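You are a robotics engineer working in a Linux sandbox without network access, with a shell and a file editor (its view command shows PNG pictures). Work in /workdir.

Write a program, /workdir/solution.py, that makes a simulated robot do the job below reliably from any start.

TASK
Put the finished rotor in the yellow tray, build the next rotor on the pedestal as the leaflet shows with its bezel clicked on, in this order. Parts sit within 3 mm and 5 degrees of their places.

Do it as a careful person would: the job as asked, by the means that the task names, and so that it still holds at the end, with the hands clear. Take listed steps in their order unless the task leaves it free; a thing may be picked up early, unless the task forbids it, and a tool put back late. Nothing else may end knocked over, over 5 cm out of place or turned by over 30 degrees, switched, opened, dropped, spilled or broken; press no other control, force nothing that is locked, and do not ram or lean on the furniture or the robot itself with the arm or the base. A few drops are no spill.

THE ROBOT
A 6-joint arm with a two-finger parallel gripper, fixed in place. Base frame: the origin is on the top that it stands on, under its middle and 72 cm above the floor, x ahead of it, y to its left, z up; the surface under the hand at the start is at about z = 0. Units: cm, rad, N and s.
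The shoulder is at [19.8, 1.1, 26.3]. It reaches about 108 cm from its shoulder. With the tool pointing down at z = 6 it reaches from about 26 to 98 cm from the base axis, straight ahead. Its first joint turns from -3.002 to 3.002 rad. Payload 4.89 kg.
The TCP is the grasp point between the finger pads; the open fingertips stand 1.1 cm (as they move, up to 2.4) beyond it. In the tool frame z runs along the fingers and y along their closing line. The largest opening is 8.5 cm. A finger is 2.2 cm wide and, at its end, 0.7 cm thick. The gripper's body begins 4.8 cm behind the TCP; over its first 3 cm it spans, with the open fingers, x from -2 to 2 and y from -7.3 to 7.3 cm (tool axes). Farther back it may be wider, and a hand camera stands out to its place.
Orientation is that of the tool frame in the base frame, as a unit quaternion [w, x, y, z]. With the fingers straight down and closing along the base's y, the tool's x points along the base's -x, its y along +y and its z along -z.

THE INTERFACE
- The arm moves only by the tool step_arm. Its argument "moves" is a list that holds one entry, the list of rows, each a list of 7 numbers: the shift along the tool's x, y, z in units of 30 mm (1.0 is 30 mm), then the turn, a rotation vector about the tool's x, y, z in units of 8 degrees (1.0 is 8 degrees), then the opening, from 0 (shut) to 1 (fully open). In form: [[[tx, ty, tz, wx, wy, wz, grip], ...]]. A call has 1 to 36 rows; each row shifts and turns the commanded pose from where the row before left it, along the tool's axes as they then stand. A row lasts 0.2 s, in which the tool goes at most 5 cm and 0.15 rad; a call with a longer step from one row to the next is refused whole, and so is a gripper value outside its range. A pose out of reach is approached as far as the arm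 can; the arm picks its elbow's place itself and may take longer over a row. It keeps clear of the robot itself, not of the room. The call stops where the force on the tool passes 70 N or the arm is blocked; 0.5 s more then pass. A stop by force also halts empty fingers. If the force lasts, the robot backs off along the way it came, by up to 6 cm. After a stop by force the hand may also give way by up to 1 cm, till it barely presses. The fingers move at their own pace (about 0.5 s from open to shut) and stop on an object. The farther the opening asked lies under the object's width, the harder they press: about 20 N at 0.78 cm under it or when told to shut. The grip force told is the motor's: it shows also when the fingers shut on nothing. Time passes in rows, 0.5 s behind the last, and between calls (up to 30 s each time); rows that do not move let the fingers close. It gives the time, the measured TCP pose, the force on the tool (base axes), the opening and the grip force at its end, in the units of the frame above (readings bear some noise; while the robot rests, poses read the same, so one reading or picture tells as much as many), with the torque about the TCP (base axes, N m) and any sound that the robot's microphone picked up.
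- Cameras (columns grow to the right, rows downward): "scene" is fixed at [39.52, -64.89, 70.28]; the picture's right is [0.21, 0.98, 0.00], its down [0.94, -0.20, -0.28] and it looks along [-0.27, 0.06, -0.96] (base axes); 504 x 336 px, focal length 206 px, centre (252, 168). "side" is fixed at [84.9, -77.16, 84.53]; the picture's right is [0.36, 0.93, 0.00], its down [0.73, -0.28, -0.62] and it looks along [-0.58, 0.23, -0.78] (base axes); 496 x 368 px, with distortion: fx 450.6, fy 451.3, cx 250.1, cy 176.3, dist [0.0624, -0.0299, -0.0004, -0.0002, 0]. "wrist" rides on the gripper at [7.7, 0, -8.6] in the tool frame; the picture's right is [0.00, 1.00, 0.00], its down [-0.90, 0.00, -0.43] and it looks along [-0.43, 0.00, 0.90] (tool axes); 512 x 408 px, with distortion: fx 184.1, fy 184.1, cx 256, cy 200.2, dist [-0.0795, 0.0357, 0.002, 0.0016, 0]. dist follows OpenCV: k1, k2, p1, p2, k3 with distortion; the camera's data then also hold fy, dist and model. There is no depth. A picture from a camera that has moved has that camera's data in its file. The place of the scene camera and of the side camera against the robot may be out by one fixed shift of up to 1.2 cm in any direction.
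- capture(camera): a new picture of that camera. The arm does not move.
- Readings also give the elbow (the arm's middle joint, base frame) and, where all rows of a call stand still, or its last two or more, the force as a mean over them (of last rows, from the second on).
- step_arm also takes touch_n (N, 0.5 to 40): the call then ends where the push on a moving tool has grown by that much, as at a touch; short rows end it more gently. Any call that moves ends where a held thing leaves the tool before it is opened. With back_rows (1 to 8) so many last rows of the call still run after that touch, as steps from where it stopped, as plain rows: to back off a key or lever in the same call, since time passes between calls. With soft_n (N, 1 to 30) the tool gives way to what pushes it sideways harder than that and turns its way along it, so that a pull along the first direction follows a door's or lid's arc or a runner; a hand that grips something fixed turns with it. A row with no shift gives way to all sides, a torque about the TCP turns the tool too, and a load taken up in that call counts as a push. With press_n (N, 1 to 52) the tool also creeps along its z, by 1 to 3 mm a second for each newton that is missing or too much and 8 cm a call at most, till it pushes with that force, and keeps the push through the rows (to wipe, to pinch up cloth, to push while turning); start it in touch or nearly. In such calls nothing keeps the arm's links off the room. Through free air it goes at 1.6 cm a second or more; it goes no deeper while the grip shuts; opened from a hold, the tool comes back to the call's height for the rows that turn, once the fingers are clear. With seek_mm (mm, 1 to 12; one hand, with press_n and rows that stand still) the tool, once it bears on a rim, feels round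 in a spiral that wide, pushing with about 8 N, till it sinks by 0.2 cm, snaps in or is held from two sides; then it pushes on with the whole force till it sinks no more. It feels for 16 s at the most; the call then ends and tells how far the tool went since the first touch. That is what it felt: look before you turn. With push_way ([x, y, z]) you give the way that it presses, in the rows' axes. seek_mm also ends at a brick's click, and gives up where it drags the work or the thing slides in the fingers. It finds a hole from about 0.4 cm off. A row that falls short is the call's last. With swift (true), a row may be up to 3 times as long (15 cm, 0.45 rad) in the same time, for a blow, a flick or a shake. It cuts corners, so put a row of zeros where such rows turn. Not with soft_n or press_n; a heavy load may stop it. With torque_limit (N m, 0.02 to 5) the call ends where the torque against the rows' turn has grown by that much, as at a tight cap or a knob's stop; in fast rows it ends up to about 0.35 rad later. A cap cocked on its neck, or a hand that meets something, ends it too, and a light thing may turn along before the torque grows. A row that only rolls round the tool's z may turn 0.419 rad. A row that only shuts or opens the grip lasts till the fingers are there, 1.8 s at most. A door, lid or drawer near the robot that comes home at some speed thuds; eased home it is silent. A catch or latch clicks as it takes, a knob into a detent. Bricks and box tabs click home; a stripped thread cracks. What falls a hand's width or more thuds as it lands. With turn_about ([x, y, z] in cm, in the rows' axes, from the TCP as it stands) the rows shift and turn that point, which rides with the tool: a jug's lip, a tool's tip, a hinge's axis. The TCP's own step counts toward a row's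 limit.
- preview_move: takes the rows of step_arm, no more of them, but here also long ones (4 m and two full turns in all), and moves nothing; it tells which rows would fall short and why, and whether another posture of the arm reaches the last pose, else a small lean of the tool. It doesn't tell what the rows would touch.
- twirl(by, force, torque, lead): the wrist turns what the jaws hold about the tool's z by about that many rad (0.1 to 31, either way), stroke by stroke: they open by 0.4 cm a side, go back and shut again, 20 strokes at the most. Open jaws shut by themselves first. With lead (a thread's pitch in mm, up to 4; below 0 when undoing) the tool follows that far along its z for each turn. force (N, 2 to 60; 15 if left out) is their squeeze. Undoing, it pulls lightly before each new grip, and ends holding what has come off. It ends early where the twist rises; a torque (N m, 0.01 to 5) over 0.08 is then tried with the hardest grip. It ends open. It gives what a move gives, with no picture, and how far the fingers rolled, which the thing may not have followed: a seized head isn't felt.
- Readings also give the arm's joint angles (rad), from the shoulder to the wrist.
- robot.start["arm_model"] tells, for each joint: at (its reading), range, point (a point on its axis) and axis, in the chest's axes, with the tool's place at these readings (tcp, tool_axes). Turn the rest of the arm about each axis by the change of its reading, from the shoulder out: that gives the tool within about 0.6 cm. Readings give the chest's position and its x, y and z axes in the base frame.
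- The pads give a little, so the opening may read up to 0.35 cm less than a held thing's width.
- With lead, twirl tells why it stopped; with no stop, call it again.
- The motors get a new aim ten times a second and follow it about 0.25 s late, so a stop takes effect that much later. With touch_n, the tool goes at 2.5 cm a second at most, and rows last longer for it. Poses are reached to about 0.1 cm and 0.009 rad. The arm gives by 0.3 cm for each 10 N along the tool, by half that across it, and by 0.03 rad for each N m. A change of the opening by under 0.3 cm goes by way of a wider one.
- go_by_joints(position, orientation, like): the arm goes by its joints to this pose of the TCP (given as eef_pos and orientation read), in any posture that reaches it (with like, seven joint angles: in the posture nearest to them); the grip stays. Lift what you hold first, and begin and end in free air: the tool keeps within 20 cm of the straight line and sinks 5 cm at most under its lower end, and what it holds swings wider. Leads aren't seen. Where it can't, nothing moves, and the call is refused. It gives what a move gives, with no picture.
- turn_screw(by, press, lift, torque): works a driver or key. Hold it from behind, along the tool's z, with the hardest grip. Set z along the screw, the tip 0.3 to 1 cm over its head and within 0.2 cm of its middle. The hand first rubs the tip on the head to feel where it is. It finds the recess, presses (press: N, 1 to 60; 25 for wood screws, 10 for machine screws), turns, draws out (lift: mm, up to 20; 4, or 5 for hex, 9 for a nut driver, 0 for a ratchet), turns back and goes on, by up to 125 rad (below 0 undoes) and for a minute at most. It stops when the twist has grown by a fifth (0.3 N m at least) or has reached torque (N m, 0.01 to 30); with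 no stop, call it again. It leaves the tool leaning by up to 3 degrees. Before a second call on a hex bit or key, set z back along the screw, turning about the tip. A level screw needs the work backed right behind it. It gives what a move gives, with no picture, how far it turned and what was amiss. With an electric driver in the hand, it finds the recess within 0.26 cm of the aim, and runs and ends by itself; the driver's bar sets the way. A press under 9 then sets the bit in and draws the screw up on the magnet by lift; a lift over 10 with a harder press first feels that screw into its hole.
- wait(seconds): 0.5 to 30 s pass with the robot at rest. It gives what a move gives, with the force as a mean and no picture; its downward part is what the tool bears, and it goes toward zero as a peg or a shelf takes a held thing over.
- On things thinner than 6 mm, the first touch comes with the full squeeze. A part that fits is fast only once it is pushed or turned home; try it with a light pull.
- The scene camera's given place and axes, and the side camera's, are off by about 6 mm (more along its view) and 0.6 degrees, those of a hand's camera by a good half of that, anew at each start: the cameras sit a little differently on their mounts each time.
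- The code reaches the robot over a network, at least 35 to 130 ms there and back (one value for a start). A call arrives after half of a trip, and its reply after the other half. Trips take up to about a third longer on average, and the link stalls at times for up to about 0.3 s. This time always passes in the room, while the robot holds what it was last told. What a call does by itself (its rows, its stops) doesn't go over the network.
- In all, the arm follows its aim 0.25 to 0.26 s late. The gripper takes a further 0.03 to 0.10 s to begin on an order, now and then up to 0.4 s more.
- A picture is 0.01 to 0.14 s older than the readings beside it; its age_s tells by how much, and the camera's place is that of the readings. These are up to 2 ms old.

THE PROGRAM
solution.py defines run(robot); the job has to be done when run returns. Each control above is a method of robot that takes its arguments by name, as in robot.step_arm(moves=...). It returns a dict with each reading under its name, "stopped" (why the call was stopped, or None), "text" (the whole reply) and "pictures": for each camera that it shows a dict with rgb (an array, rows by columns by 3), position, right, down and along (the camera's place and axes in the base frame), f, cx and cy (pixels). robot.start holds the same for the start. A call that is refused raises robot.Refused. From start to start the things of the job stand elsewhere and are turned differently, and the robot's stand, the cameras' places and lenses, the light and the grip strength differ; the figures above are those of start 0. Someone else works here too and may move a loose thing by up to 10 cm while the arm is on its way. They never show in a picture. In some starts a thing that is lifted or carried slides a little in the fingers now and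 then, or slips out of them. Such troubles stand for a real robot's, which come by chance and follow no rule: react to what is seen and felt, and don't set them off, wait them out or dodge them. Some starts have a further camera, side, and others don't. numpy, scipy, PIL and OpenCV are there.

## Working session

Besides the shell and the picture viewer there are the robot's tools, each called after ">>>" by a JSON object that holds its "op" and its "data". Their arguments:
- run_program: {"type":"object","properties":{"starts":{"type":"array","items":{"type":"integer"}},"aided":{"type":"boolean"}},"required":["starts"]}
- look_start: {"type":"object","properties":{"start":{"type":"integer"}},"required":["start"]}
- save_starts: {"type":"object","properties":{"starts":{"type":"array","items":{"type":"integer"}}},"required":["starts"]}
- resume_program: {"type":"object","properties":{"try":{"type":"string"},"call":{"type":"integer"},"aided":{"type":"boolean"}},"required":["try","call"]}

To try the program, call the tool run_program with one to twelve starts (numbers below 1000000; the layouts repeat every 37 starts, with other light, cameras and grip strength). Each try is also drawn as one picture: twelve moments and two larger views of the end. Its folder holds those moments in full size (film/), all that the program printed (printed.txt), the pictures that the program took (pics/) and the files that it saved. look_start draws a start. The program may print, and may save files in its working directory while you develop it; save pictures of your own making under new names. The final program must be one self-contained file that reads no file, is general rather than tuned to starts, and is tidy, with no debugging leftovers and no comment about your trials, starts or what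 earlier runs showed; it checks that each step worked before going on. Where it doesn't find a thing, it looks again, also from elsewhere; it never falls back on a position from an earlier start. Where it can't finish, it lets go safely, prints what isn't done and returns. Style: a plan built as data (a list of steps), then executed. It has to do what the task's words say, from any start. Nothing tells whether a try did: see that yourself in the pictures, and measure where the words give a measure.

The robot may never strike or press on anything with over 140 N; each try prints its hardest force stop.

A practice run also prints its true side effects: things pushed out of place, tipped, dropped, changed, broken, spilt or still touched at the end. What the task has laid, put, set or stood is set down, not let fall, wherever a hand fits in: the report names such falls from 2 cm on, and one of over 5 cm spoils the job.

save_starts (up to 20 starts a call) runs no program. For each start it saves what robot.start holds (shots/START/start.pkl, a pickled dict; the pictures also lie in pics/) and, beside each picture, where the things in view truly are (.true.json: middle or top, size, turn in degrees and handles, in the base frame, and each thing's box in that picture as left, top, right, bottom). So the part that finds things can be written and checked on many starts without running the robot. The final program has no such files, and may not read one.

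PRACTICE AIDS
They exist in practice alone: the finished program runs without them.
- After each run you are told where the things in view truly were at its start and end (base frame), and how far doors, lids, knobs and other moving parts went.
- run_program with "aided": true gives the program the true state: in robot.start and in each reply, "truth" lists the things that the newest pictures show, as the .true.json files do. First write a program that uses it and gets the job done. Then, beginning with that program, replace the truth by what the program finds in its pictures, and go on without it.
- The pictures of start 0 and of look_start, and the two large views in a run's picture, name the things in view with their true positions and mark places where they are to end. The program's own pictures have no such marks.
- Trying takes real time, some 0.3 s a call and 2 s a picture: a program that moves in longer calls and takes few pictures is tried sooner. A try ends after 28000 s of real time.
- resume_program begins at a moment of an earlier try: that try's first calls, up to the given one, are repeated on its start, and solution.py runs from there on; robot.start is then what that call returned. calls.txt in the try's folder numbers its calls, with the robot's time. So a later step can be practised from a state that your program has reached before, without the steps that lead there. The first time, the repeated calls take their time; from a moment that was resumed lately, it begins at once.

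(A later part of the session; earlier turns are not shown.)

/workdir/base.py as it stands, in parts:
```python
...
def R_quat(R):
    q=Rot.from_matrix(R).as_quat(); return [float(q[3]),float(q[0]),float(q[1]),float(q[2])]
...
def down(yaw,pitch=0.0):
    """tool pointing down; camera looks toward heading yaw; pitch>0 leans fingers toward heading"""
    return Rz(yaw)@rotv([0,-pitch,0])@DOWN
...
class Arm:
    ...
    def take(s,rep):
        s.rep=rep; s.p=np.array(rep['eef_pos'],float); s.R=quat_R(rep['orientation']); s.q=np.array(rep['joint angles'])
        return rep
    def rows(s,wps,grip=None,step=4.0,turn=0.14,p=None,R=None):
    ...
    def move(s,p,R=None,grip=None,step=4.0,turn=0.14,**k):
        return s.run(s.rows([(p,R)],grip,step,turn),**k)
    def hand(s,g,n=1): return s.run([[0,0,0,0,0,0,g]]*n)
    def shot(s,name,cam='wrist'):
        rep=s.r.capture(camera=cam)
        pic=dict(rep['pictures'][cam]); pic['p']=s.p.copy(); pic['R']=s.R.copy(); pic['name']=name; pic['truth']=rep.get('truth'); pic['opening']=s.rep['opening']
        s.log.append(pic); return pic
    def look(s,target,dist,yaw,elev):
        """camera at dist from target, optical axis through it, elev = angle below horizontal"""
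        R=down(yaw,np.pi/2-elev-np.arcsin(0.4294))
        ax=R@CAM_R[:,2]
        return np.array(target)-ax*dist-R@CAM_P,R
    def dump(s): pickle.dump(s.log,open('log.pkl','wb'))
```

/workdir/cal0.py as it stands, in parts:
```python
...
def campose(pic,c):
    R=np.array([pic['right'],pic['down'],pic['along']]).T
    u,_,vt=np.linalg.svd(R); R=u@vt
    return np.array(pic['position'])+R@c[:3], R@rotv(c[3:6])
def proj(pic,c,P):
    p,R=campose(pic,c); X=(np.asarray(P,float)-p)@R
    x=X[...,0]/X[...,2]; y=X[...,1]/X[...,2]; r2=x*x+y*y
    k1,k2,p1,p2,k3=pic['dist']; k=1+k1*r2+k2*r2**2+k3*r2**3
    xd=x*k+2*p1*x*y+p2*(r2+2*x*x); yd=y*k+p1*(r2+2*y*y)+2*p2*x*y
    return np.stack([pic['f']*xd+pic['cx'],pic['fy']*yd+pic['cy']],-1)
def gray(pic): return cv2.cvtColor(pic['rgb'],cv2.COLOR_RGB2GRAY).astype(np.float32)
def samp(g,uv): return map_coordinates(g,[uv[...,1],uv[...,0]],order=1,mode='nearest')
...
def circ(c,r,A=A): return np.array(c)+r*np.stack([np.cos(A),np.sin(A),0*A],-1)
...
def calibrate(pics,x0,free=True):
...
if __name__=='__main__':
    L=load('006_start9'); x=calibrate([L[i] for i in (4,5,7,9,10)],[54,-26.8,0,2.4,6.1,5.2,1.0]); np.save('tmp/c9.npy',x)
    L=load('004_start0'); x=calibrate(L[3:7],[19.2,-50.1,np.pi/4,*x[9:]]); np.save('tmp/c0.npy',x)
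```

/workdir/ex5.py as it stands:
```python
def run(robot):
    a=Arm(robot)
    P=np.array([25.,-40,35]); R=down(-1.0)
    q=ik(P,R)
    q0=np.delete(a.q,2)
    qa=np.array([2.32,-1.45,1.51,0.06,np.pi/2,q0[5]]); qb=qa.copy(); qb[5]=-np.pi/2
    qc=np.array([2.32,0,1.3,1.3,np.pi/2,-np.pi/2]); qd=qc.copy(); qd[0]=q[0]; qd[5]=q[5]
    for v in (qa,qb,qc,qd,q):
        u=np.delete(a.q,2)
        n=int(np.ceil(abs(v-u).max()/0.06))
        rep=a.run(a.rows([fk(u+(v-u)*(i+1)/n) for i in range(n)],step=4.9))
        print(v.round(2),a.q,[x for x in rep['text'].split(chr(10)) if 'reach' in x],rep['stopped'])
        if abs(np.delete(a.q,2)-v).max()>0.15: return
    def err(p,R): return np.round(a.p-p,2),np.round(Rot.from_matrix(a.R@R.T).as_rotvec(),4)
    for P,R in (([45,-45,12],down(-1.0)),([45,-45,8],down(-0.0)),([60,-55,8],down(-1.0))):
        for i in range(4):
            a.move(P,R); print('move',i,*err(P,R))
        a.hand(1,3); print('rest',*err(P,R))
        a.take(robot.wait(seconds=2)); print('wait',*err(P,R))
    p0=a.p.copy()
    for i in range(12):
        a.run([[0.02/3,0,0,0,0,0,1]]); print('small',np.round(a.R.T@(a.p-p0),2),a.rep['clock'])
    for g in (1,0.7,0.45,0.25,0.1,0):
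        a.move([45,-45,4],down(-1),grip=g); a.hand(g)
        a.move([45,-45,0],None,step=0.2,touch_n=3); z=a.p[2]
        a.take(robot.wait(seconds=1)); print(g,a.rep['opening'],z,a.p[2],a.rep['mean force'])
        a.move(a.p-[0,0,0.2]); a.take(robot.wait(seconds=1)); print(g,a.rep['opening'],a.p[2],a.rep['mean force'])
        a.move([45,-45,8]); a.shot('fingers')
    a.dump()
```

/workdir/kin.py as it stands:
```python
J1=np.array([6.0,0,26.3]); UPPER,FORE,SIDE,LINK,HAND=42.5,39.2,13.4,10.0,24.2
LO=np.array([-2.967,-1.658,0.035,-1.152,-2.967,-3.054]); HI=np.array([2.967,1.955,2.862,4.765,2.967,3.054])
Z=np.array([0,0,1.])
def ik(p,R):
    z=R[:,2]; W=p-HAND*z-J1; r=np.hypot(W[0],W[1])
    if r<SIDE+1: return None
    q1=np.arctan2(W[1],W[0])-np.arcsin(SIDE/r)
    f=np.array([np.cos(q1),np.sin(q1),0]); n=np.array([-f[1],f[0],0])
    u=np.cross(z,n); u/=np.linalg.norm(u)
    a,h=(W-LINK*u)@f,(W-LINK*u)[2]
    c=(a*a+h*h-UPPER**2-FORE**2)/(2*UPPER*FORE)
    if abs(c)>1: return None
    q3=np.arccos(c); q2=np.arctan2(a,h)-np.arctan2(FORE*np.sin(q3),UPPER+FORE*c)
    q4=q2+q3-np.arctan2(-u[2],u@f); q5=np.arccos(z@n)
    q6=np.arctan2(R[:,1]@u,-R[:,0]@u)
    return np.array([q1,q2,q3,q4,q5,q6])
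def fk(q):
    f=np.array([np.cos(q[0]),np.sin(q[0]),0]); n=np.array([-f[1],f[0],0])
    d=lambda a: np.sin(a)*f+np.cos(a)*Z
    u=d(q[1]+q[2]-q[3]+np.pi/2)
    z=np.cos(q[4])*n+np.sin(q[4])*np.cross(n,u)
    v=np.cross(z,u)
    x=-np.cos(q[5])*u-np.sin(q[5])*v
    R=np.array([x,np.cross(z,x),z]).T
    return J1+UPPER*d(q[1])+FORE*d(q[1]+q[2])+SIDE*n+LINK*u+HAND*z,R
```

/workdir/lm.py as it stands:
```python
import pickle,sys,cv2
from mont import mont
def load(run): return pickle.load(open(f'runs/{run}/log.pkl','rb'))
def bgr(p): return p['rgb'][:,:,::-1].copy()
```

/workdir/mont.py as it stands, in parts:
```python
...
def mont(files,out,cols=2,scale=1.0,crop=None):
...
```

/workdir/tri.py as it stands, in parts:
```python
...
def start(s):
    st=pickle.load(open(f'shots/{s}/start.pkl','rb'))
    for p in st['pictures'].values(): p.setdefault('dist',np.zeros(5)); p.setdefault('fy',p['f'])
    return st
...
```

>>> {"op": "resume_program", "data": {"try": "runs/010_start29", "call": 3}}

```text
start 29: the program ran to its end; ended at 16 s after 15 calls; force stops 0; side effects: none; picture: runs/011_start29/film.png
truly, at the start (base frame, cm): finished rotor middle [19.3, -50.1, 9.5], turned 135.0 degrees; yellow tray top [38.7, -60.4, 0.4], turned -48.0 degrees; aluminium sleeve middle [37.1, -34.6, 2.1], turned -11.0 degrees; moulded carrier middle [-4.7, -41.0, 2.4], turned -13.0 degrees; drive stud middle [34.1, -75.2, 1.5], turned -169.0 degrees; drive stud middle [5.1, -59.2, 1.5], turned 22.0 degrees; drive stud middle [6.5, -54.8, 1.5], turned -2.0 degrees; tabbed bezel middle [47.8, -80.4, 1.4], turned 128.0 degrees; filter bowl middle [-18.2, -28.2, 4.7], turned 135.0 degrees; baffle nut middle [-9.0, -19.0, 0.8], turned 135.0 degrees
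truly, at the end (base frame, cm): finished rotor middle [19.3, -50.1, 9.5], turned 135.0 degrees; yellow tray top [38.7, -60.4, 0.4], turned -48.0 degrees; aluminium sleeve middle [37.1, -34.6, 2.1], turned -11.0 degrees; moulded carrier middle [-4.7, -41.0, 2.4], turned -13.0 degrees; drive stud middle [34.1, -75.2, 1.5], turned -169.0 degrees; drive stud middle [5.1, -59.2, 1.5], turned 22.0 degrees; drive stud middle [6.5, -54.8, 1.5], turned -2.0 degrees; tabbed bezel middle [47.8, -80.4, 1.4], turned 128.0 degrees
ot's body; short by 3.9 cm and 0.122 rad; another posture of the arm reaches the last pose)
[ 2.32 -1.2   0.6  -0.6   1.57 -1.57] 16 [ 2.32 -0.53  0.6   0.07  1.57 -1.57] rm would meet the robot's body; short by 2.6 cm and 0.0 rad; another posture of the arm reaches the last pose)
[ 2.32 -1.2   1.    1.37  2.4  -1.57] 19  every row is in reach
[ 2.32 -1.2   1.    1.37  2.8  -1.57] 19 [ 2.32 -1.2   1.    1.37  2.8  -1.57]  would meet the robot's body; short by 4.6 cm and 0.175 rad; another posture of the arm reaches the last pose)
[ 2.32 -1.2   1.    2.3   2.4  -1.57] 25 [ 2.32 -0.13  1.    3.37  2.4  -1.57] rm would meet the robot's body; short by 9.5 cm and 0.0 rad; another posture of the arm reaches the last pose)
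[ 2.   -1.2   1.3   0.1   2.5  -1.57] 16 [ 2.09 -1.27  1.36  0.09  2.23 -1.57] m would meet the robot's body; short by 3.3 cm and 0.14 rad; another posture of the arm reaches the last pose)
[ 2.   -1.2   0.6  -0.6   1.57 -1.57] 16 [ 2.   -0.67  0.6  -0.07  1.57 -1.57] rm would meet the robot's body; short by 0.4 cm and 0.0 rad; another posture of the arm reaches the last pose)
[ 2.   -1.2   1.    1.37  2.4  -1.57] 19 [ 2.   -0.67  1.    1.9   2.4  -1.57] rm would meet the robot's body; short by 2.5 cm and 0.0 rad; another posture of the arm reaches the last pose)
[ 2.   -1.2   1.    1.37  2.8  -1.57] 19 [ 2.   -1.2   1.    1.37  2.8  -1.57]  would meet the robot's body; short by 4.6 cm and 0.175 rad; another posture of the arm reaches the last pose)
[ 2.   -1.2   1.    2.3   2.4  -1.57] 25 [ 2.   -0.67  1.    2.83  2.4  -1.57] rm would meet the robot's body; short by 3.0 cm and 0.0 rad; another posture of the arm reaches the last pose)
[ 2.7  -1.2   1.3   0.1   2.5  -1.57] 16 [ 2.59 -1.27  1.36  0.09  2.23 -1.57] m would meet the robot's body; short by 5.2 cm and 0.14 rad; another posture of the arm reaches the last pose)
[ 2.7  -1.2   0.6  -0.6   1.57 -1.57] 16 [ 2.7  -0.4   0.6   0.2   1.57 -1.57] rm would meet the robot's body; short by 5.2 cm and 0.0 rad; another posture of the arm reaches the last pose)
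[ 2.7  -1.2   1.    1.37  2.4  -1.57] 19  every row is in reach
[ 2.7  -1.2   1.    1.37  2.8  -1.57] 19 [ 2.7  -1.2   1.    1.37  2.8  -1.57] m would meet the robot's body; short by 4.8 cm and 0.14 rad; another posture of the arm reaches the last pose)
[ 2.7  -1.2   1.    2.3   2.4  -1.57] 25 [ 2.7  -0.13  1.    3.37  2.4  -1.57] rm would meet the robot's body; short by 5.3 cm and 0.0 rad; another posture of the arm reaches the last pose)
```

```bash
cd /workdir; cat $(ls -d runs/*|tail -1)/printed.txt
```

```text
[ 2.32  -1.449  1.511  0.061  1.569 -1.567]
[ 2.32 -1.2   1.3   0.1   2.5  -1.57] 16 [ 2.32 -1.27  1.36  0.09  2.23 -1.57]  would meet the robot's body; short by 3.9 cm and 0.122 rad; another posture of the arm reaches the last pose)
[ 2.32 -1.2   0.6  -0.6   1.57 -1.57] 16 [ 2.32 -0.53  0.6   0.07  1.57 -1.57] rm would meet the robot's body; short by 2.6 cm and 0.0 rad; another posture of the arm reaches the last pose)
[ 2.32 -1.2   1.    1.37  2.4  -1.57] 19  every row is in reach
[ 2.32 -1.2   1.    1.37  2.8  -1.57] 19 [ 2.32 -1.2   1.    1.37  2.8  -1.57]  would meet the robot's body; short by 4.6 cm and 0.175 rad; another posture of the arm reaches the last pose)
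[ 2.32 -1.2   1.    2.3   2.4  -1.57] 25 [ 2.32 -0.13  1.    3.37  2.4  -1.57] rm would meet the robot's body; short by 9.5 cm and 0.0 rad; another posture of the arm reaches the last pose)
[ 2.   -1.2   1.3   0.1   2.5  -1.57] 16 [ 2.09 -1.27  1.36  0.09  2.23 -1.57] m would meet the robot's body; short by 3.3 cm and 0.14 rad; another posture of the arm reaches the last pose)
[ 2.   -1.2   0.6  -0.6   1.57 -1.57] 16 [ 2.   -0.67  0.6  -0.07  1.57 -1.57] rm would meet the robot's body; short by 0.4 cm and 0.0 rad; another posture of the arm reaches the last pose)
[ 2.   -1.2   1.    1.37  2.4  -1.57] 19 [ 2.   -0.67  1.    1.9   2.4  -1.57] rm would meet the robot's body; short by 2.5 cm and 0.0 rad; another posture of the arm reaches the last pose)
[ 2.   -1.2   1.    1.37  2.8  -1.57] 19 [ 2.   -1.2   1.    1.37  2.8  -1.57]  would meet the robot's body; short by 4.6 cm and 0.175 rad; another posture of the arm reaches the last pose)
[ 2.   -1.2   1.    2.3   2.4  -1.57] 25 [ 2.   -0.67  1.    2.83  2.4  -1.57] rm would meet the robot's body; short by 3.0 cm and 0.0 rad; another posture of the arm reaches the last pose)
[ 2.7  -1.2   1.3   0.1   2.5  -1.57] 16 [ 2.59 -1.27  1.36  0.09  2.23 -1.57] m would meet the robot's body; short by 5.2 cm and 0.14 rad; another posture of the arm reaches the last pose)
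[ 2.7  -1.2   0.6  -0.6   1.57 -1.57] 16 [ 2.7  -0.4   0.6   0.2   1.57 -1.57] rm would meet the robot's body; short by 5.2 cm and 0.0 rad; another posture of the arm reaches the last pose)
[ 2.7  -1.2   1.    1.37  2.4  -1.57] 19  every row is in reach
[ 2.7  -1.2   1.    1.37  2.8  -1.57] 19 [ 2.7  -1.2   1.    1.37  2.8  -1.57] m would meet the robot's body; short by 4.8 cm and 0.14 rad; another posture of the arm reaches the last pose)
[ 2.7  -1.2   1.    2.3   2.4  -1.57] 25 [ 2.7  -0.13  1.    3.37  2.4  -1.57] rm would meet the robot's body; short by 5.3 cm and 0.0 rad; another posture of the arm reaches the last pose)
```

```bash
cd /workdir; python3 - <<'E'
s=open('/workdir/ex5.py').read()
i=s.index("    qa=np.array"); j=s.index("        u=np.delete")
s=s[:i]+"""    for v in ([2.5,-1.45,1.51,0.06,np.pi/2,q0[5]],[2.5,-1.2,1.0,1.37,np.pi/2,-1.57],[2.5,-1.2,1.0,1.37,2.4,-1.57],[2.5,0,1.0,2.57,2.4,-1.57],[1.8,0,1.3,2.0,1.57,-1.57],[1.0,0,1.3,1.3,1.57,-1.0],[q[0],0,1.3,1.3,1.57,q[5]],q):
        v=np.array(v)
"""+s[j:]
open('/workdir/ex5.py','w').write(s)
E
cat base.py kin.py ex5.py > solution.py
```

```text
(no output)
```

>>> {"op": "run_program", "data": {"starts": [29]}}

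```text
start 29: the program ran to its end; ended at 22 s after 5 calls; force stops 0; side effects: none; picture: runs/012_start29/film.png
truly, at the start (base frame, cm): finished rotor middle [19.3, -50.1, 9.5], turned 135.0 degrees; yellow tray top [38.7, -60.4, 0.4], turned -48.0 degrees; aluminium sleeve middle [37.1, -34.6, 2.1], turned -11.0 degrees; moulded carrier middle [-4.7, -41.0, 2.4], turned -13.0 degrees; drive stud middle [34.1, -75.2, 1.5], turned -169.0 degrees; drive stud middle [5.1, -59.2, 1.5], turned 22.0 degrees; drive stud middle [6.5, -54.8, 1.5], turned -2.0 degrees; tabbed bezel middle [47.8, -80.4, 1.4], turned 128.0 degrees; filter bowl middle [-18.2, -28.2, 4.7], turned 135.0 degrees; baffle nut middle [-9.0, -19.0, 0.8], turned 135.0 degrees
truly, at the end (base frame, cm): finished rotor middle [19.3, -50.1, 9.5], turned 135.0 degrees; yellow tray top [38.7, -60.4, 0.4], turned -48.0 degrees; aluminium sleeve middle [37.1, -34.6, 2.1], turned -11.0 degrees; moulded carrier middle [-4.7, -41.0, 2.4], turned -13.0 degrees; drive stud middle [34.1, -75.2, 1.5], turned -169.0 degrees; drive stud middle [5.1, -59.2, 1.5], turned 22.0 degrees; drive stud middle [6.5, -54.8, 1.5], turned -2.0 degrees; tabbed bezel middle [47.8, -80.4, 1.4], turned 128.0 degrees
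[ 2.5  -1.45  1.51  0.06  1.57  1.55] [ 2.501 -1.449  0.     1.513  0.066  1.567  1.555] [] None
[ 2.5  -1.2   1.    1.37  1.57 -1.57] [ 2.494 -1.197  0.     0.988  1.358  1.567 -1.576] [] None
[ 2.5  -1.2   1.    1.37  2.4  -1.57] [ 2.506 -1.204  0.     1.004  1.37   2.396 -1.574] [] None
[ 2.5   0.    1.    2.57  2.4  -1.57] [ 2.621 -0.476  0.     0.995  2.082  2.522 -1.56 ] ["out of reach, approached as far as the arm can: row 13 (row 13: the arm can't take that pose from this posture; short by 3.3 cm and 0.0 rad)"] None
```

```bash
cd /workdir; head -c 1300 $(ls -d runs/*|tail -1)/printed.txt
```

```text
[ 2.5  -1.45  1.51  0.06  1.57  1.55] [ 2.501 -1.449  0.     1.513  0.066  1.567  1.555] [] None
[ 2.5  -1.2   1.    1.37  1.57 -1.57] [ 2.494 -1.197  0.     0.988  1.358  1.567 -1.576] [] None
[ 2.5  -1.2   1.    1.37  2.4  -1.57] [ 2.506 -1.204  0.     1.004  1.37   2.396 -1.574] [] None
[ 2.5   0.    1.    2.57  2.4  -1.57] [ 2.621 -0.476  0.     0.995  2.082  2.522 -1.56 ] ["out of reach, approached as far as the arm can: row 13 (row 13: the arm can't take that pose from this posture; short by 3.3 cm and 0.0 rad)"] None
```

```bash
cd /workdir; python3 - <<'E'
s=open('/workdir/ex5.py').read()
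s=s.replace("[2.5,0,1.0,2.57,2.4,-1.57]","[2.5,-0.75,1.0,1.82,2.4,-1.57],[2.5,-0.2,1.0,2.37,2.4,-1.57],[2.5,0,1.0,2.57,2.4,-1.57]")
s=s.replace("        rep=a.run(a.rows([fk(u+(v-u)*(i+1)/n) for i in range(n)],step=4.9))","""        if v[1]==-0.2: rep=a.take(robot.go_by_joints(position=fk(v)[0].tolist(),orientation=R_quat(fk(v)[1]),like=np.insert(v,2,0).tolist()))
        else: rep=a.run(a.rows([fk(u+(v-u)*(i+1)/n) for i in range(n)],step=4.9))""")
open('/workdir/ex5.py','w').write(s)
E
cat base.py kin.py ex5.py > solution.py
```

```text
(no output)
```

>>> {"op": "run_program", "data": {"starts": [29]}}

```text
start 29: the program ran to its end; ended at 137 s after 90 calls; force stops 0; side effects: none; picture: runs/013_start29/film.png
truly, at the start (base frame, cm): finished rotor middle [19.3, -50.1, 9.5], turned 135.0 degrees; yellow tray top [38.7, -60.4, 0.4], turned -48.0 degrees; aluminium sleeve middle [37.1, -34.6, 2.1], turned -11.0 degrees; moulded carrier middle [-4.7, -41.0, 2.4], turned -13.0 degrees; drive stud middle [34.1, -75.2, 1.5], turned -169.0 degrees; drive stud middle [5.1, -59.2, 1.5], turned 22.0 degrees; drive stud middle [6.5, -54.8, 1.5], turned -2.0 degrees; tabbed bezel middle [47.8, -80.4, 1.4], turned 128.0 degrees; filter bowl middle [-18.2, -28.2, 4.7], turned 135.0 degrees; baffle nut middle [-9.0, -19.0, 0.8], turned 135.0 degrees
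truly, at the end (base frame, cm): finished rotor middle [19.3, -50.1, 9.5], turned 135.0 degrees; yellow tray top [38.7, -60.4, 0.4], turned -48.0 degrees; aluminium sleeve middle [37.1, -34.6, 2.1], turned -11.0 degrees; moulded carrier middle [-4.7, -41.0, 2.4], turned -13.0 degrees; drive stud middle [34.1, -75.2, 1.5], turned -169.0 degrees; drive stud middle [5.1, -59.2, 1.5], turned 22.0 degrees; drive stud middle [6.5, -54.8, 1.5], turned -2.0 degrees; tabbed bezel middle [47.8, -80.4, 1.4], turned 128.0 degrees; yellow tray middle [38.7, -60.4, 1.0], turned -48.0 degrees
  0.0056]
move 3 [ 0.1   0.07 -0.01] [ 0.0019  0.0035 -0.0033]
rest [ 0.1   0.07 -0.01] [ 0.0019  0.0035 -0.0033]
wait [ 0.1   0.07 -0.01] [ 0.0019  0.0035 -0.0033]
move 0 [-0.05 -0.15 -0.04] [ 0.006 -0.008 -0.004]
move 1 [-0.08  0.   -0.05] [-0.006  0.004  0.004]
move 2 [-0.01 -0.08  0.03] [ 0.002 -0.004 -0.006]
move 3 [-0.08  0.13 -0.07] [-0.006  0.004  0.002]
rest [-0.07  0.14 -0.08] [-0.004  0.002  0.002]
wait [-0.07  0.14 -0.08] [-0.004  0.002  0.002]
move 0 [ 0.14  0.21 -0.13] [0.0065 0.0078 0.0011]
move 1 [ 0.03 -0.07  0.04] [-0.001  -0.0018  0.0011]
move 2 [-0.04  0.01  0.14] [0.     0.     0.0011]
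move 3 [ 0.03 -0.1  -0.06] [-0.001  -0.0018  0.0011]
rest [ 0.03 -0.1  -0.06] [-0.001  -0.0018  0.0011]
wait [ 0.03 -0.1  -0.06] [-0.001  -0.0018  0.0011]
small [0. 0. 0.] 68.3
small [0. 0. 0.] 69.0
small [ 0.09 -0.01  0.12] 69.8
small [ 0.1  -0.01  0.12] 70.6
small [ 0.1  -0.02  0.05] 71.3
small [ 0.21 -0.04  0.02] 72.1
small [ 0.21 -0.04  0.02] 72.9
small [ 0.21 -0.04  0.02] 73.6
small [ 0.22 -0.04  0.02] 74.4
small [ 0.21 -0.04  0.02] 75.2
small [ 0.21 -0.04  0.02] 76.0
small [ 0.21 -0.04  0.02] 76.8
stopped stopped in row 16: the force on the tool changed by as much as was asked; the commanded pose now lies on the row's line, as far along as the tool got
1 8.52 1.09 1.09 [0.02, 0.07, 0.35]
1 8.52 1.08 [-0.62, 1.45, 5.32]
stopped stopped in row 13: the force on the tool changed by as much as was asked; the commanded pose now lies on the row's line, as far along as the tool got
0.7 6.02 1.88 1.88 [-0.1, 0.17, 0.67]
0.7 6.06 1.87 [-0.98, 1.23, 4.92]
stopped stopped in row 11: the force on the tool changed by as much as was asked; the commanded pose now lies on the row's line, as far along as the tool got
0.45 3.82 2.27 2.27 [-0.06, 0.31, -0.08]
0.45 3.85 2.27 [-0.81, -1.89, 3.98]
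stopped stopped in row 10: the force on the tool changed by as much as was asked; the commanded pose now lies on the row's line, as far along as the tool got
0.25 2.12 2.41 2.41 [-0.32, 0.06, 0.24]
0.25 2.12 2.41 [1.4, -0.52, 4.34]
stopped stopped in row 12: the force on the tool changed by as much as was asked; the commanded pose now lies on the row's line, as far along as the tool got
0.1 0.82 2.41 2.41 [-0.08, 0.0, 0.2]
0.1 0.82 2.4 [-1.98, 2.2, 5.46]
stopped stopped in row 11: the force on the tool changed by as much as was asked; the commanded pose now lies on the row's line, as far along as the tool got
0 0.01 2.37 2.37 [-0.06, -0.2, 0.19]
0 0.01 2.37 [-0.43, 0.64, 2.52]
```

```bash
cd /workdir; head -c 1700 $(ls -d runs/*|tail -1)/printed.txt
```

```text
[ 2.5  -1.45  1.51  0.06  1.57  1.55] [ 2.501 -1.449  0.     1.513  0.065  1.566  1.555] [] None
[ 2.5  -1.2   1.    1.37  1.57 -1.57] [ 2.498 -1.196  0.     0.99   1.36   1.564 -1.573] [] None
[ 2.5  -1.2   1.    1.37  2.4  -1.57] [ 2.501 -1.203  0.     0.998  1.365  2.402 -1.569] [] None
[ 2.5  -0.75  1.    1.82  2.4  -1.57] [ 2.492 -0.745  0.     1.     1.824  2.402 -1.566] [] None
[ 2.5  -0.2   1.    2.37  2.4  -1.57] [ 2.501 -0.199  0.     1.002  2.375  2.403 -1.574] [] None
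[ 2.5   0.    1.    2.57  2.4  -1.57] [ 2.498  0.009  0.     0.986  2.562  2.396 -1.566] [] None
[ 1.8   0.    1.3   2.    1.57 -1.57] [ 1.796 -0.012  0.     1.316  2.007  1.566 -1.576] [] None
[ 1.    0.    1.3   1.3   1.57 -1.  ] [ 0.997  0.     0.     1.302  1.297  1.571 -0.998] [] None
[-1.43  0.    1.3   1.3   1.57 -0.43] [-1.442 -0.009  0.     1.306  1.302  1.559 -0.44 ] [] None
[-1.43 -0.14  1.95  1.81  1.57 -0.43] [-1.429 -0.133  0.     1.934  1.796  1.576 -0.428] [] None
move 0 [-0.1  -0.01  0.14] [ 0.0011  0.0062 -0.0016]
move 1 [-0.13  0.    0.1 ] [-0.0037 -0.0026  0.0056]
move 2 [ 0.09  0.08 -0.01] [-0.0027 -0.0008  0.0056]
move 3 [ 0.1   0.07 -0.01] [ 0.0019  0.0035 -0.0033]
rest [ 0.1   0.07 -0.01] [ 0.0019  0.0035 -0.0033]
wait [ 0.1   0.07 -0.01] [ 0.0019  0.0035 -0.0033]
move 0 [-0.05 -0.15 -0.04] [ 0.006 -0.008 -0.004]
move 1 [-0.08  0.   -0.05] [-0.006  0.004  0.004]
move 2 [-0.01 -0.08  0.03] [ 0.002 -0.004 -0.006]
move 3 [-0.08  0.13 -0.07] [-0.006  0.004  0.002]
rest [-0.07  0.14 -0.08] [-0.004  0.002  0.002]
wait [-0.07  0.14 -0.08] [-0.004  0.002  0.002]
move 0 [ 0.14  0.21 -0.13] [0.0065 0.0078 0.0011]
move 1 [ 0.03 -0.07  0.04] [-0.001  -0.0018  0.0011]
move 2 [-0.04  0.
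```

```bash
cd /workdir; cat > ex7.py <<'E'
def run(robot):
    a=Arm(robot)
    T={'finished rotor':[44,-26.8,9.5]}
    for t in robot.start['truth']:
        if 'centre' in t: T.setdefault(t['name'],t['centre']); print(t['name'],t['centre'])
    def go(p,R,name=None,**k):
        R=a.R if R is None else R
        rep=a.move(p,R,**k)
        if np.linalg.norm(a.p-p)>0.6: print('SHORT',np.round(p,1),rep['text'][-400:])
        if name: a.take(robot.wait(seconds=0.5)); a.shot(name)
    def up(z=22): go([a.p[0],a.p[1],z],None)
    def view(t,d,yaw,e,name):
        p,R=a.look(t,d,yaw,np.radians(e)); q=ik(p,R)
        if q is None or (q<LO).any() or (q>HI).any(): print('skip',name); return
        go([p[0],p[1],max(p[2],a.p[2])],R); go(p,R,name)
    c=np.array(T['finished rotor'])
    go(c+[0,0,15],down(0))
    view(c+[0,0,2],16,0,89,'rotor'); view(c+[0,0,2],17,0,45,'rotor'); view(c+[0,0,2],17,-1.57,45,'rotor'); view(c+[0,0,2],17,1.2,55,'rotor');up()
    go(c+[0,0,15],down(0))
    go(c+[0,0,6],down(0),grip=0.65)
    go(c+[0,0,3.5],None,step=1,touch_n=5); a.hand(0)
    go(c+[0,0,5.5],None,step=0.5); go(c+[0,0,12],None)
    t=np.array(T['yellow tray'])
    go([t[0],t[1],c[2]+12],None); go([t[0],t[1],9.5],None)
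    a.move([t[0],t[1],7],None,step=0.3,touch_n=4); a.hand(0.7)
    go([t[0],t[1],22],None,grip=0.7)
    c[2]=6
    go(c+[0,0,16],down(0),grip=1)
    view(c,14,0,89,'ped'); view(c,26,0,80,'ped'); view(c,18,0,40,'ped'); up(18); view(c,14,-np.pi/2,60,'ped'); view(c,30,-np.pi/2,60,'ped'); view(c+[0,0,1],14,-2.9,65,'ped'); up(); view(c+[0,0,1],15,-np.pi/2,95,'ped'); up(); view(c,15,1.5,55,'ped'); view(c,25,1.5,65,'ped'); up()
    go(c+[0,0,16],down(0))
    t=np.array(T['aluminium sleeve'])
    view(t+[0,0,2.1],13.5,-1.2,89,'sleeve'); view(t+[0,0,1],16,-1.57,40,'sleeve'); up();view(t+[0,0,1],15,-0.5,65,'sleeve'); up()
    t=np.array(T['steel hub'])
    view(t+[0,0,2],12.5,-1.0,89,'hub'); up(); view(t+[0,0,0],15,-0.9,35,'hub'); up()
    t=np.array(T['tabbed bezel'])
    view(t+[0,0,0],13,-0.3,89,'bezel'); up(); view(t+[0,0,0],17,-1.3,20,'bezel'); view(t+[0,0,0],14,-1.0,45,'bezel'); up(); view(t+[0,0,0],13,1.3,65,'bezel'); up()
    go([60,-30,22],down(0))
    view([57,-41,2.4],14,-np.pi/2,75,'rack'); view([57,-41,2.4],16,-np.pi/2,45,'rack'); up()
    view([71.6,-36,1.5],14,-np.pi/2,30,'stud'); up()
    go([50,-10,14],down(0))
    log=[]
    def st(d,tag):
        a.run([[*(np.array(d)/3),0,0,0,1]]); log.append((tag,d,a.p.copy(),a.R.copy(),a.q.copy()))
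    for i in range(25): st([0,0,0.2],'z')
    for ax in (0,1):
        for sg in (1,-1,-1,1):
            for i in range(10): st(np.eye(3)[ax]*0.03*sg,'xy'[ax])
    pickle.dump(log,open('steps.pkl','wb'))
    for g in (0.6,0.3,0.05):
        a.hand(g); a.shot('fingers')
    a.dump()
E
cat base.py kin.py ex7.py > solution.py
```

```text
(no output)
```

>>> {"op": "run_program", "data": {"starts": [12], "aided": true}}

```text
start 12: the program ran to its end; ended at 252 s after 237 calls; force stops 0; side effects: none; picture: runs/014_start12/film.png
truly, at the start (base frame, cm): finished rotor middle [44.0, -26.8, 9.5], turned -180.0 degrees; yellow tray top [62.0, -21.4, 0.4], turned 54.0 degrees; aluminium sleeve middle [30.8, -41.3, 2.1], turned 91.0 degrees; moulded carrier middle [17.0, -45.6, 2.4], turned 44.0 degrees; drive stud middle [72.0, -36.4, 1.5], turned -89.0 degrees; drive stud middle [65.4, -38.1, 1.5], turned 77.0 degrees; drive stud middle [73.1, -45.7, 1.5], turned -25.0 degrees; steel hub middle [43.2, -42.2, 2.2], turned 175.0 degrees; tabbed bezel middle [82.6, -27.7, 1.4], turned -156.0 degrees; yellow tray middle [62.0, -21.4, 1.0], turned 54.0 degrees
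truly, at the end (base frame, cm): finished rotor middle [62.1, -21.4, 4.3], turned 180.0 degrees; yellow tray top [62.0, -21.4, 0.4], turned 54.0 degrees; aluminium sleeve middle [30.8, -41.3, 2.1], turned 91.0 degrees; moulded carrier middle [17.0, -45.6, 2.4], turned 44.0 degrees; drive stud middle [72.0, -36.4, 1.5], turned -89.0 degrees; drive stud middle [65.4, -38.1, 1.5], turned 77.0 degrees; drive stud middle [73.1, -45.7, 1.5], turned -25.0 degrees; steel hub middle [43.2, -42.2, 2.2], turned 175.0 degrees; tabbed bezel middle [82.6, -27.7, 1.4], turned -156.0 degrees; yellow tray middle [62.0, -21.4, 1.0], turned 54.0 degrees
finished rotor [44.0, -26.8, 9.5]
aluminium sleeve [30.8, -41.3, 2.1]
moulded carrier [17.0, -45.6, 2.4]
drive stud [72.0, -36.4, 1.5]
drive stud [65.4, -38.1, 1.5]
drive stud [73.1, -45.7, 1.5]
steel hub [43.2, -42.2, 2.2]
tabbed bezel [82.6, -27.7, 1.4]
yellow tray [62.0, -21.4, 1.0]
stopped stopped in row 8: the force on the tool changed by as much as was asked; the commanded pose now lies on the row's line, as far along as the tool got
skip bezel
```

```bash
cd /workdir; d=$(ls -d runs/*|tail -1); grep -E "skip|SHORT|out of" $d/printed.txt | cut -c1-150; python3 - <<E
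exec(open('base.py').read()); exec(open('kin.py').read())
np.set_printoptions(suppress=True,linewidth=150)
L=pickle.load(open('$d/steps.pkl','rb'))
p0=L[0][2]; R0=L[0][3]; c=np.zeros(3); q0=ik(p0,R0)
for i,(tag,d,p,R,q) in enumerate(L[1:66]):
    c=c+R0@d
    print(tag,(c).round(2),(p-p0-c).round(2),((ik(p,R)-ik(p0+c,R0))*1000).round(1))
E
```

```text
skip bezel
z [ 0.   0.  -0.2] [ 0.02 -0.04 -0.03] [-0.6  1.3 -0.5  0.8  0.  -0.6]
z [ 0.   0.  -0.4] [ 0.03 -0.06 -0.05] [-1.4  1.5  0.7  4.  -1.  -1.4]
z [ 0.   0.  -0.6] [ 0.02 -0.14 -0.06] [-3.1  1.9  0.6  4.2 -1.  -3.1]
z [ 0.   0.  -0.8] [ 0.02 -0.16 -0.07] [-3.   2.8 -0.9  1.9  0.  -3. ]
z [ 0.  0. -1.] [ 0.03 -0.14 -0.18] [-2.5  5.5 -0.1  5.4  0.  -2.5]
z [ 0.   0.  -1.2] [ 0.01 -0.14 -0.05] [-2.7  2.  -0.7  1.3  0.  -2.7]
z [ 0.   0.  -1.4] [-0.07 -0.11 -0.12] [-3.   2.1  2.2  4.2  0.  -3. ]
z [ 0.   0.  -1.6] [-0.06 -0.13 -0.08] [-3.3  1.4  1.5  2.8  0.  -3.3]
z [ 0.   0.  -1.8] [-0.09 -0.14 -0.14] [-3.9  2.4  2.6  5.   0.  -3.9]
z [ 0.  0. -2.] [-0.08 -0.13 -0.15] [-3.5  2.8  2.5  5.3  0.  -3.5]
z [ 0.   0.  -2.2] [-0.06 -0.15 -0.16] [-3.7  3.5  1.9  5.4  0.  -3.7]
z [ 0.   0.  -2.4] [-0.09 -0.14 -0.14] [-3.9  2.5  2.6  5.   0.  -3.9]
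z [ 0.   0.  -2.6] [-0.09 -0.23 -0.11] [-5.7  2.1  1.8  3.9  0.  -5.7]
z [ 0.   0.  -2.8] [-0.06 -0.23 -0.11] [-5.3  2.7  1.   3.7  0.  -5.3]
z [ 0.  0. -3.] [-0.06 -0.17 -0.09] [-4.1  1.9  1.2  3.1  0.  -4.1]
z [ 0.   0.  -3.2] [-0.1  -0.17 -0.06] [-4.6  0.4  2.1  2.5  0.  -4.6]
z [ 0.   0.  -3.4] [-0.06 -0.17 -0.08] [-4.1  1.7  1.1  2.8  0.  -4.1]
z [ 0.   0.  -3.6] [-0.05 -0.18 -0.05] [-4.2  1.1  0.6  1.7  0.  -4.2]
z [ 0.   0.  -3.8] [-0.07 -0.16 -0.06] [-4.   1.   1.3  2.3  0.  -4. ]
z [ 0.  0. -4.] [-0.08 -0.18 -0.14] [-4.6  3.   1.9  4.9  0.  -4.6]
z [ 0.   0.  -4.2] [-0.07 -0.18 -0.09] [-5.   1.5  2.7  6.  -1.  -5. ]
z [ 0.   0.  -4.4] [-0.06 -0.16 -0.1 ] [-3.9  2.3  1.2  3.5  0.  -3.9]
z [ 0.   0.  -4.6] [-0.05 -0.18 -0.08] [-4.2  2.   0.7  2.7  0.  -4.2]
z [ 0.   0.  -4.8] [-0.06 -0.17 -0.11] [-4.1  2.6  1.2  3.8  0.  -4.1]
x [-0.03 -0.   -4.8 ] [-0.03 -0.18 -0.1 ] [-4.   2.9  0.3  3.1  0.  -4. ]
x [-0.06 -0.   -4.8 ] [-0.   -0.18 -0.1 ] [-3.6  3.4 -0.5  2.8  0.  -3.6]
x [-0.09 -0.   -4.8 ] [ 0.03 -0.18 -0.1 ] [-3.3  3.9 -1.3  2.5  0.  -3.3]
x [-0.12 -0.   -4.8 ] [-0.02 -0.15 -0.1 ] [-3.8  2.6  1.6  5.9 -1.  -3.8]
x [-0.15 -0.   -4.8 ] [ 0.01 -0.15 -0.1 ] [-2.9  3.4 -0.6  2.8  0.  -2.9]
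x [-0.18 -0.   -4.8 ] [-0.09 -0.17 -0.1 ] [-5.   1.5  3.4  6.6 -1.  -5. ]
x [-0.21 -0.   -4.8 ] [-0.06 -0.17 -0.11] [-4.1  2.6  1.2  3.8  0.  -4.1]
x [-0.24 -0.   -4.8 ] [-0.03 -0.17 -0.11] [-3.8  3.1  0.4  3.5  0.  -3.8]
x [-0.27 -0.   -4.8 ] [-0.   -0.17 -0.11] [-3.4  3.6 -0.4  3.2  0.  -3.4]
x [-0.3 -0.  -4.8] [-0.07 -0.16 -0.12] [-4.6  2.4  3.   7.1 -1.  -4.6]
x [-0.27 -0.   -4.8 ] [-0.1  -0.16 -0.12] [-4.4  2.2  2.4  4.6  0.  -4.4]
x [-0.24 -0.   -4.8 ] [-0.12 -0.16 -0.12] [-4.6  1.9  2.9  4.8  0.  -4.6]
x [-0.21 -0.   -4.8 ] [-0.05 -0.15 -0.12] [-3.6  3.   1.1  4.1  0.  -3.6]
x [-0.18 -0.   -4.8 ] [ 0.04 -0.15 -0.13] [-2.6  4.7 -1.3  3.5  0.  -2.6]
x [-0.15 -0.   -4.8 ] [-0.   -0.15 -0.13] [-3.   4.1 -0.2  3.9  0.  -3. ]
x [-0.12 -0.   -4.8 ] [-0.03 -0.15 -0.13] [-3.4  3.6  0.6  4.2  0.  -3.4]
x [-0.09 -0.   -4.8 ] [-0.06 -0.15 -0.13] [-3.7  3.1  1.4  4.5  0.  -3.7]
x [-0.06 -0.   -4.8 ] [-0.09 -0.15 -0.13] [-4.1  2.6  2.2  4.8  0.  -4.1]
x [-0.03 -0.   -4.8 ] [-0.12 -0.15 -0.13] [-4.4  2.1  3.1  5.1  0.  -4.4]
x [-0.  -0.  -4.8] [-0.06 -0.17 -0.24] [-4.1  6.1  1.9  8.   0.  -4.1]
x [ 0.03  0.   -4.8 ] [-0.09 -0.16 -0.12] [-4.8  2.   3.5  7.3 -1.  -4.8]
x [ 0.06  0.   -4.8 ] [-0.12 -0.16 -0.13] [-4.6  2.1  3.   5.1  0.  -4.6]
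x [ 0.09  0.   -4.8 ] [-0.05 -0.15 -0.15] [-3.6  3.8  1.3  5.   0.  -3.6]
x [ 0.12  0.   -4.8 ] [-0.08 -0.15 -0.14] [-3.9  3.   2.   5.   0.  -3.9]
x [ 0.15  0.   -4.8 ] [-0.04 -0.15 -0.14] [-3.5  3.6  0.9  4.6  0.  -3.5]
x [ 0.18  0.   -4.8 ] [-0.08 -0.16 -0.13] [-4.1  2.7  1.9  4.7  0.  -4.1]
x [ 0.21  0.   -4.8 ] [-0.11 -0.16 -0.13] [-4.5  2.3  2.7  5.   0.  -4.5]
x [ 0.24  0.   -4.8 ] [-0.03 -0.18 -0.15] [-4.   4.2  0.5  4.7  0.  -4. ]
x [ 0.27  0.   -4.8 ] [-0.06 -0.18 -0.02] [-4.9 -0.1  2.1  3.7 -1.  -4.9]
x [ 0.3  0.  -4.8] [-0.09 -0.17 -0.03] [-4.4 -0.1  1.6  1.5  0.  -4.4]
x [ 0.27  0.   -4.8 ] [-0.06 -0.17 -0.03] [-4.1  0.4  0.8  1.2  0.  -4.1]
x [ 0.24  0.   -4.8 ] [-0.03 -0.17 -0.03] [-3.8  0.9 -0.   0.9  0.  -3.8]
x [ 0.21  0.   -4.8 ] [ 0.   -0.18 -0.03] [-3.6  1.5 -0.9  0.5  0.  -3.6]
x [ 0.18  0.   -4.8 ] [-0.08 -0.18 -0.05] [-4.5  0.7  1.4  2.   0.  -4.5]
x [ 0.15  0.   -4.8 ] [-0.02 -0.18 -0.06] [-3.8  1.9 -0.2  1.7  0.  -3.8]
x [ 0.12  0.   -4.8 ] [-0.08 -0.15 -0.05] [-4.5  0.2  2.9  4.9 -1.  -4.5]
x [ 0.09  0.   -4.8 ] [-0.05 -0.15 -0.06] [-3.6  1.3  0.8  2.1  0.  -3.6]
x [ 0.06  0.   -4.8 ] [-0.02 -0.15 -0.06] [-3.2  1.8 -0.   1.8  0.  -3.2]
x [ 0.03  0.   -4.8 ] [-0.1  -0.14 -0.04] [-4.5 -0.4  3.5  4.8 -1.  -4.5]
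x [-0.  -0.  -4.8] [-0.07 -0.14 -0.04] [-3.6  0.4  1.3  1.7  0.  -3.6]
y [-0.    0.03 -4.8 ] [-0.07 -0.17 -0.04] [-4.2  0.5  1.1  1.6  0.  -4.2]
```

```bash
cd /workdir; cat > meas.py <<'E'
from cal0 import *
from scipy.optimize import minimize
np.set_printoptions(suppress=True,linewidth=170)
L12=load('014_start12'); L9=load('006_start9')
def grads(p):
    if 'gx' not in p:
        g=np.log(gray(p)+25); g=cv2.GaussianBlur(g,(0,0),0.5)
        p['gx']=cv2.Scharr(g,-1,1,0)/32; p['gy']=cv2.Scharr(g,-1,0,1)/32
    return p['gx'],p['gy']
def ringscore(p,c,ctr,r,z,A):
    P=circ([*ctr,z],r,A); uv=proj(p,c,P); t=proj(p,c,circ([*ctr,z],r,A+1e-3))-uv; t/=np.linalg.norm(t,axis=-1,keepdims=True)
    gx,gy=grads(p); return np.sqrt(abs(samp(gx,uv)*t[:,1]-samp(gy,uv)*t[:,0])+0.005).mean()
def rzmap(pics,c,ctr,rs,zs):
    A=np.linspace(0,2*np.pi,90,endpoint=False)
    return np.array([[np.mean([ringscore(p,c,ctr,r,z,A) for p in pics]) for r in rs] for z in zs])
def side(p,c,ctr,rs,zs,k=100):
    # silhouette unwrap
    cp,_=campose(p,c); d=cp[:2]-ctr; D=np.linalg.norm(d); a0=np.arctan2(d[1],d[0])
    r,z=np.meshgrid(np.arange(-rs,rs,1/k),np.arange(zs[1],zs[0],-1/k))
    a=a0+np.sign(r)*np.arccos(np.clip(abs(r)/D,0,1))
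    uv=proj(p,c,np.stack([ctr[0]+abs(r)*np.cos(a),ctr[1]+abs(r)*np.sin(a),z],-1)).astype(np.float32)
    im=cv2.remap(bgr(p),uv[...,0],uv[...,1],cv2.INTER_CUBIC); return grid(im,-rs,zs[1],k)
def grid(im,x0,y1,k):
    o=im.copy()
    for x in np.arange(np.ceil(x0),x0+im.shape[1]/k): u=int(round((x-x0)*k)); cv2.line(o,(u,0),(u,9999),(0,255,0),1); cv2.putText(im,f'{x:.0f}',(u+2,12),0,0.45,(0,255,255))
    for y in np.arange(np.floor(y1),y1-im.shape[0]/k,-1): v=int(round((y1-y)*k)); cv2.line(o,(0,v),(9999,v),(0,255,0),1); cv2.putText(im,f'{y:.0f}',(2,v-2),0,0.45,(0,255,255))
    return cv2.addWeighted(im,0.75,o,0.25,0)
def ortho(p,c,ctr,z,s,k=100):
    x,y=np.meshgrid(np.arange(-s,s,1/k),np.arange(s,-s,-1/k))
    uv=proj(p,c,np.stack([ctr[0]+x,ctr[1]+y,0*x+z],-1)).astype(np.float32)
    return grid(cv2.remap(bgr(p),uv[...,0],uv[...,1],cv2.INTER_CUBIC),-s,s,k)
def peaks(M,rs,zs,n=10):
    from scipy.ndimage import maximum_filter
    I=np.argwhere(M==maximum_filter(M,5)); I=sorted(I,key=lambda i:-M[tuple(i)])[:n]
    return [(round(float(rs[j]),2),round(float(zs[i]),2),round(float(M[i,j]),3)) for i,j in I]
def centre(pics,c,x0,rings):
    A=np.linspace(0,2*np.pi,90,endpoint=False)
    f=lambda x:-sum(ringscore(p,c,x,r,z,A) for p in pics for r,z in rings)
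    return minimize(f,x0,method='Nelder-Mead',options=dict(initial_simplex=np.array(x0)+[[0,0],[.04,0],[0,.04]],xatol=.002)).x
E
python3 - <<'E'
import os; os.chdir('/workdir')
from meas import *
print([(i,p['name']) for i,p in enumerate(L12)])
x=calibrate([p for p in L12 if p['name']=='ped'],[44,-26.8,0,2.52,6.32,5.14,1.32]); np.save('tmp/c12.npy',x)
c=x[:6]; ctr=x[6:8]; c9=np.load('tmp/c9.npy')
N=lambda L,n:[p for p in L if p['name']==n]
rs=np.arange(4.2,5.7,0.025); zs=np.arange(4.4,6.8,0.05)
print('ped',peaks(rzmap(N(L12,'ped'),c,ctr,rs,zs),rs,zs,6))
P=N(L12,'sleeve'); t=centre(P,c,[30.8,-41.3],[(5,4.2),(4.7,4.2)]); zs=np.arange(3.8,4.6,0.04); rs=np.arange(4.4,5.3,0.02)
print('sleeve',t,peaks(rzmap(P,c,t,rs,zs),rs,zs,4))
P=N(L9,'carrier'); t=centre(P,c9[:6],[34.8,-35.7],[(5,4.2),(4.2,4.2)]); zs=np.arange(3.4,5.2,0.05); rs=np.arange(0.7,5.3,0.025)
print('carrier',t,peaks(rzmap(P,c9[:6],t,rs,zs),rs,zs,8))
P=N(L12,'bezel'); t=centre(P,c,[82.6,-27.7],[(5.35,0.5),(4.55,0.9)]); zs=np.arange(-0.2,1.4,0.05); rs=np.arange(4,5.6,0.025)
print('bezel',t,peaks(rzmap(P,c,t,rs,zs),rs,zs,8))
P=N(L12,'rotor'); zs=np.arange(9,13.8,0.05); rs=np.arange(0.3,5.6,0.03)
print('rotor',peaks(rzmap(P,c,ctr,rs,zs),rs,zs,10))
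E
```

```text
[(0, 'rotor'), (1, 'rotor'), (2, 'rotor'), (3, 'rotor'), (4, 'ped'), (5, 'ped'), (6, 'ped'), (7, 'ped'), (8, 'ped'), (9, 'ped'), (10, 'ped'), (11, 'ped'), (12, 'ped'), (13, 'sleeve'), (14, 'sleeve'), (15, 'sleeve'), (16, 'hub'), (17, 'hub'), (18, 'bezel'), (19, 'bezel'), (20, 'bezel'), (21, 'rack'), (22, 'rack'), (23, 'stud'), (24, 'fingers'), (25, 'fingers'), (26, 'fingers')]
54 [ -0.0782   0.1735  -0.3491  -0.0018   0.0057   0.0011  43.913  -26.774    0.0063   2.5138   6.3228   5.1235   1.3588] 0.09508964637493023 [0.3  0.32 0.33 0.35 1.03 8.53]
53 [ -0.0732   0.1732  -0.3167  -0.0019   0.0055   0.0003  43.913  -26.774    0.0074   2.5073   6.3253   5.1122   1.3633] 0.0844256691875529 [0.28 0.29 0.3  0.33 0.36 0.45]
53 [ -0.0749   0.1707  -0.3254  -0.002    0.0056   0.0004  43.9127 -26.7743   0.0073   2.5091   6.3242   5.1149   1.3591] 0.09646558073394829 [0.29 0.29 0.31 0.34 0.35 0.44]
ped [(5.2, 5.65, 0.394), (4.5, 6.45, 0.307), (4.68, 6.2, 0.281), (4.8, 6.7, 0.255), (5.15, 4.6, 0.225), (4.9, 5.3, 0.211)]
sleeve [ 30.78853271 -41.30709106] [(4.72, 4.2, 0.572), (5.02, 4.28, 0.521), (4.48, 3.88, 0.18)]
carrier [ 34.80094238 -35.72841553] [(1.0, 4.9, 0.525), (4.2, 4.15, 0.479), (5.08, 4.1, 0.423), (1.55, 4.9, 0.423), (1.53, 5.05, 0.421), (1.63, 4.1, 0.303), (1.1, 4.05, 0.299), (2.15, 5.05, 0.27)]
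bezel [ 82.43182129 -27.68473389] [(4.58, 0.75, 0.458), (4.63, 1.1, 0.386), (5.13, 0.2, 0.316), (5.33, 0.15, 0.306), (4.3, 0.4, 0.302), (5.2, 1.1, 0.301), (5.18, 0.4, 0.301), (5.25, -0.2, 0.293)]
rotor [(4.62, 10.7, 0.594), (0.45, 13.45, 0.57), (1.5, 13.2, 0.448), (1.74, 12.9, 0.445), (4.2, 10.4, 0.44), (1.65, 13.35, 0.408), (4.92, 9.6, 0.396), (4.89, 9.75, 0.394), (5.07, 9.15, 0.377), (4.05, 11.2, 0.366)]
```

```bash
cd /workdir; python3 - <<'E'
from meas import *
c=np.load('tmp/c12.npy'); c9=np.load('tmp/c9.npy')
ims=[side(L9[2],c9[:6],c9[6:8],6,(4,14),70),side(L9[6],c9[:6],c9[6:8],6,(0,7),70),side(L9[13],c9[:6],np.array([34.8,-35.73]),6,(-1,6),70),side(L12[19-0],c[:6],np.array([82.45,-27.68]),6,(-1,4),70)]
g=lambda im:(255*(im/255.)**0.6).astype(np.uint8)
mont([g(i) for i in ims],'tmp/a.png',2)
t=centre([L12[16],L12[17]],c[:6],[43.2,-42.2],[(0.45,4.3),(1.7,4.0)]); print(t)
ims=[side(L12[17],c[:6],t,2.5,(-1,5),120),side(L12[23],c[:6],np.array([71.95,-36.4]),2.5,(-1,5),120),ortho(L9[11],c9[:6],np.array([34.8,-35.73]),3.1,5.2,70),ortho(L12[18],c[:6],np.array([82.45,-27.68]),0.9,6,60),ortho(L12[21],c[:6],np.array([57,-40]),2.0,12,30),bgr(L12[26])]
mont([g(i) for i in ims],'tmp/b.png',3)
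E
```

```text
[ 43.11185547 -42.16051758]
```

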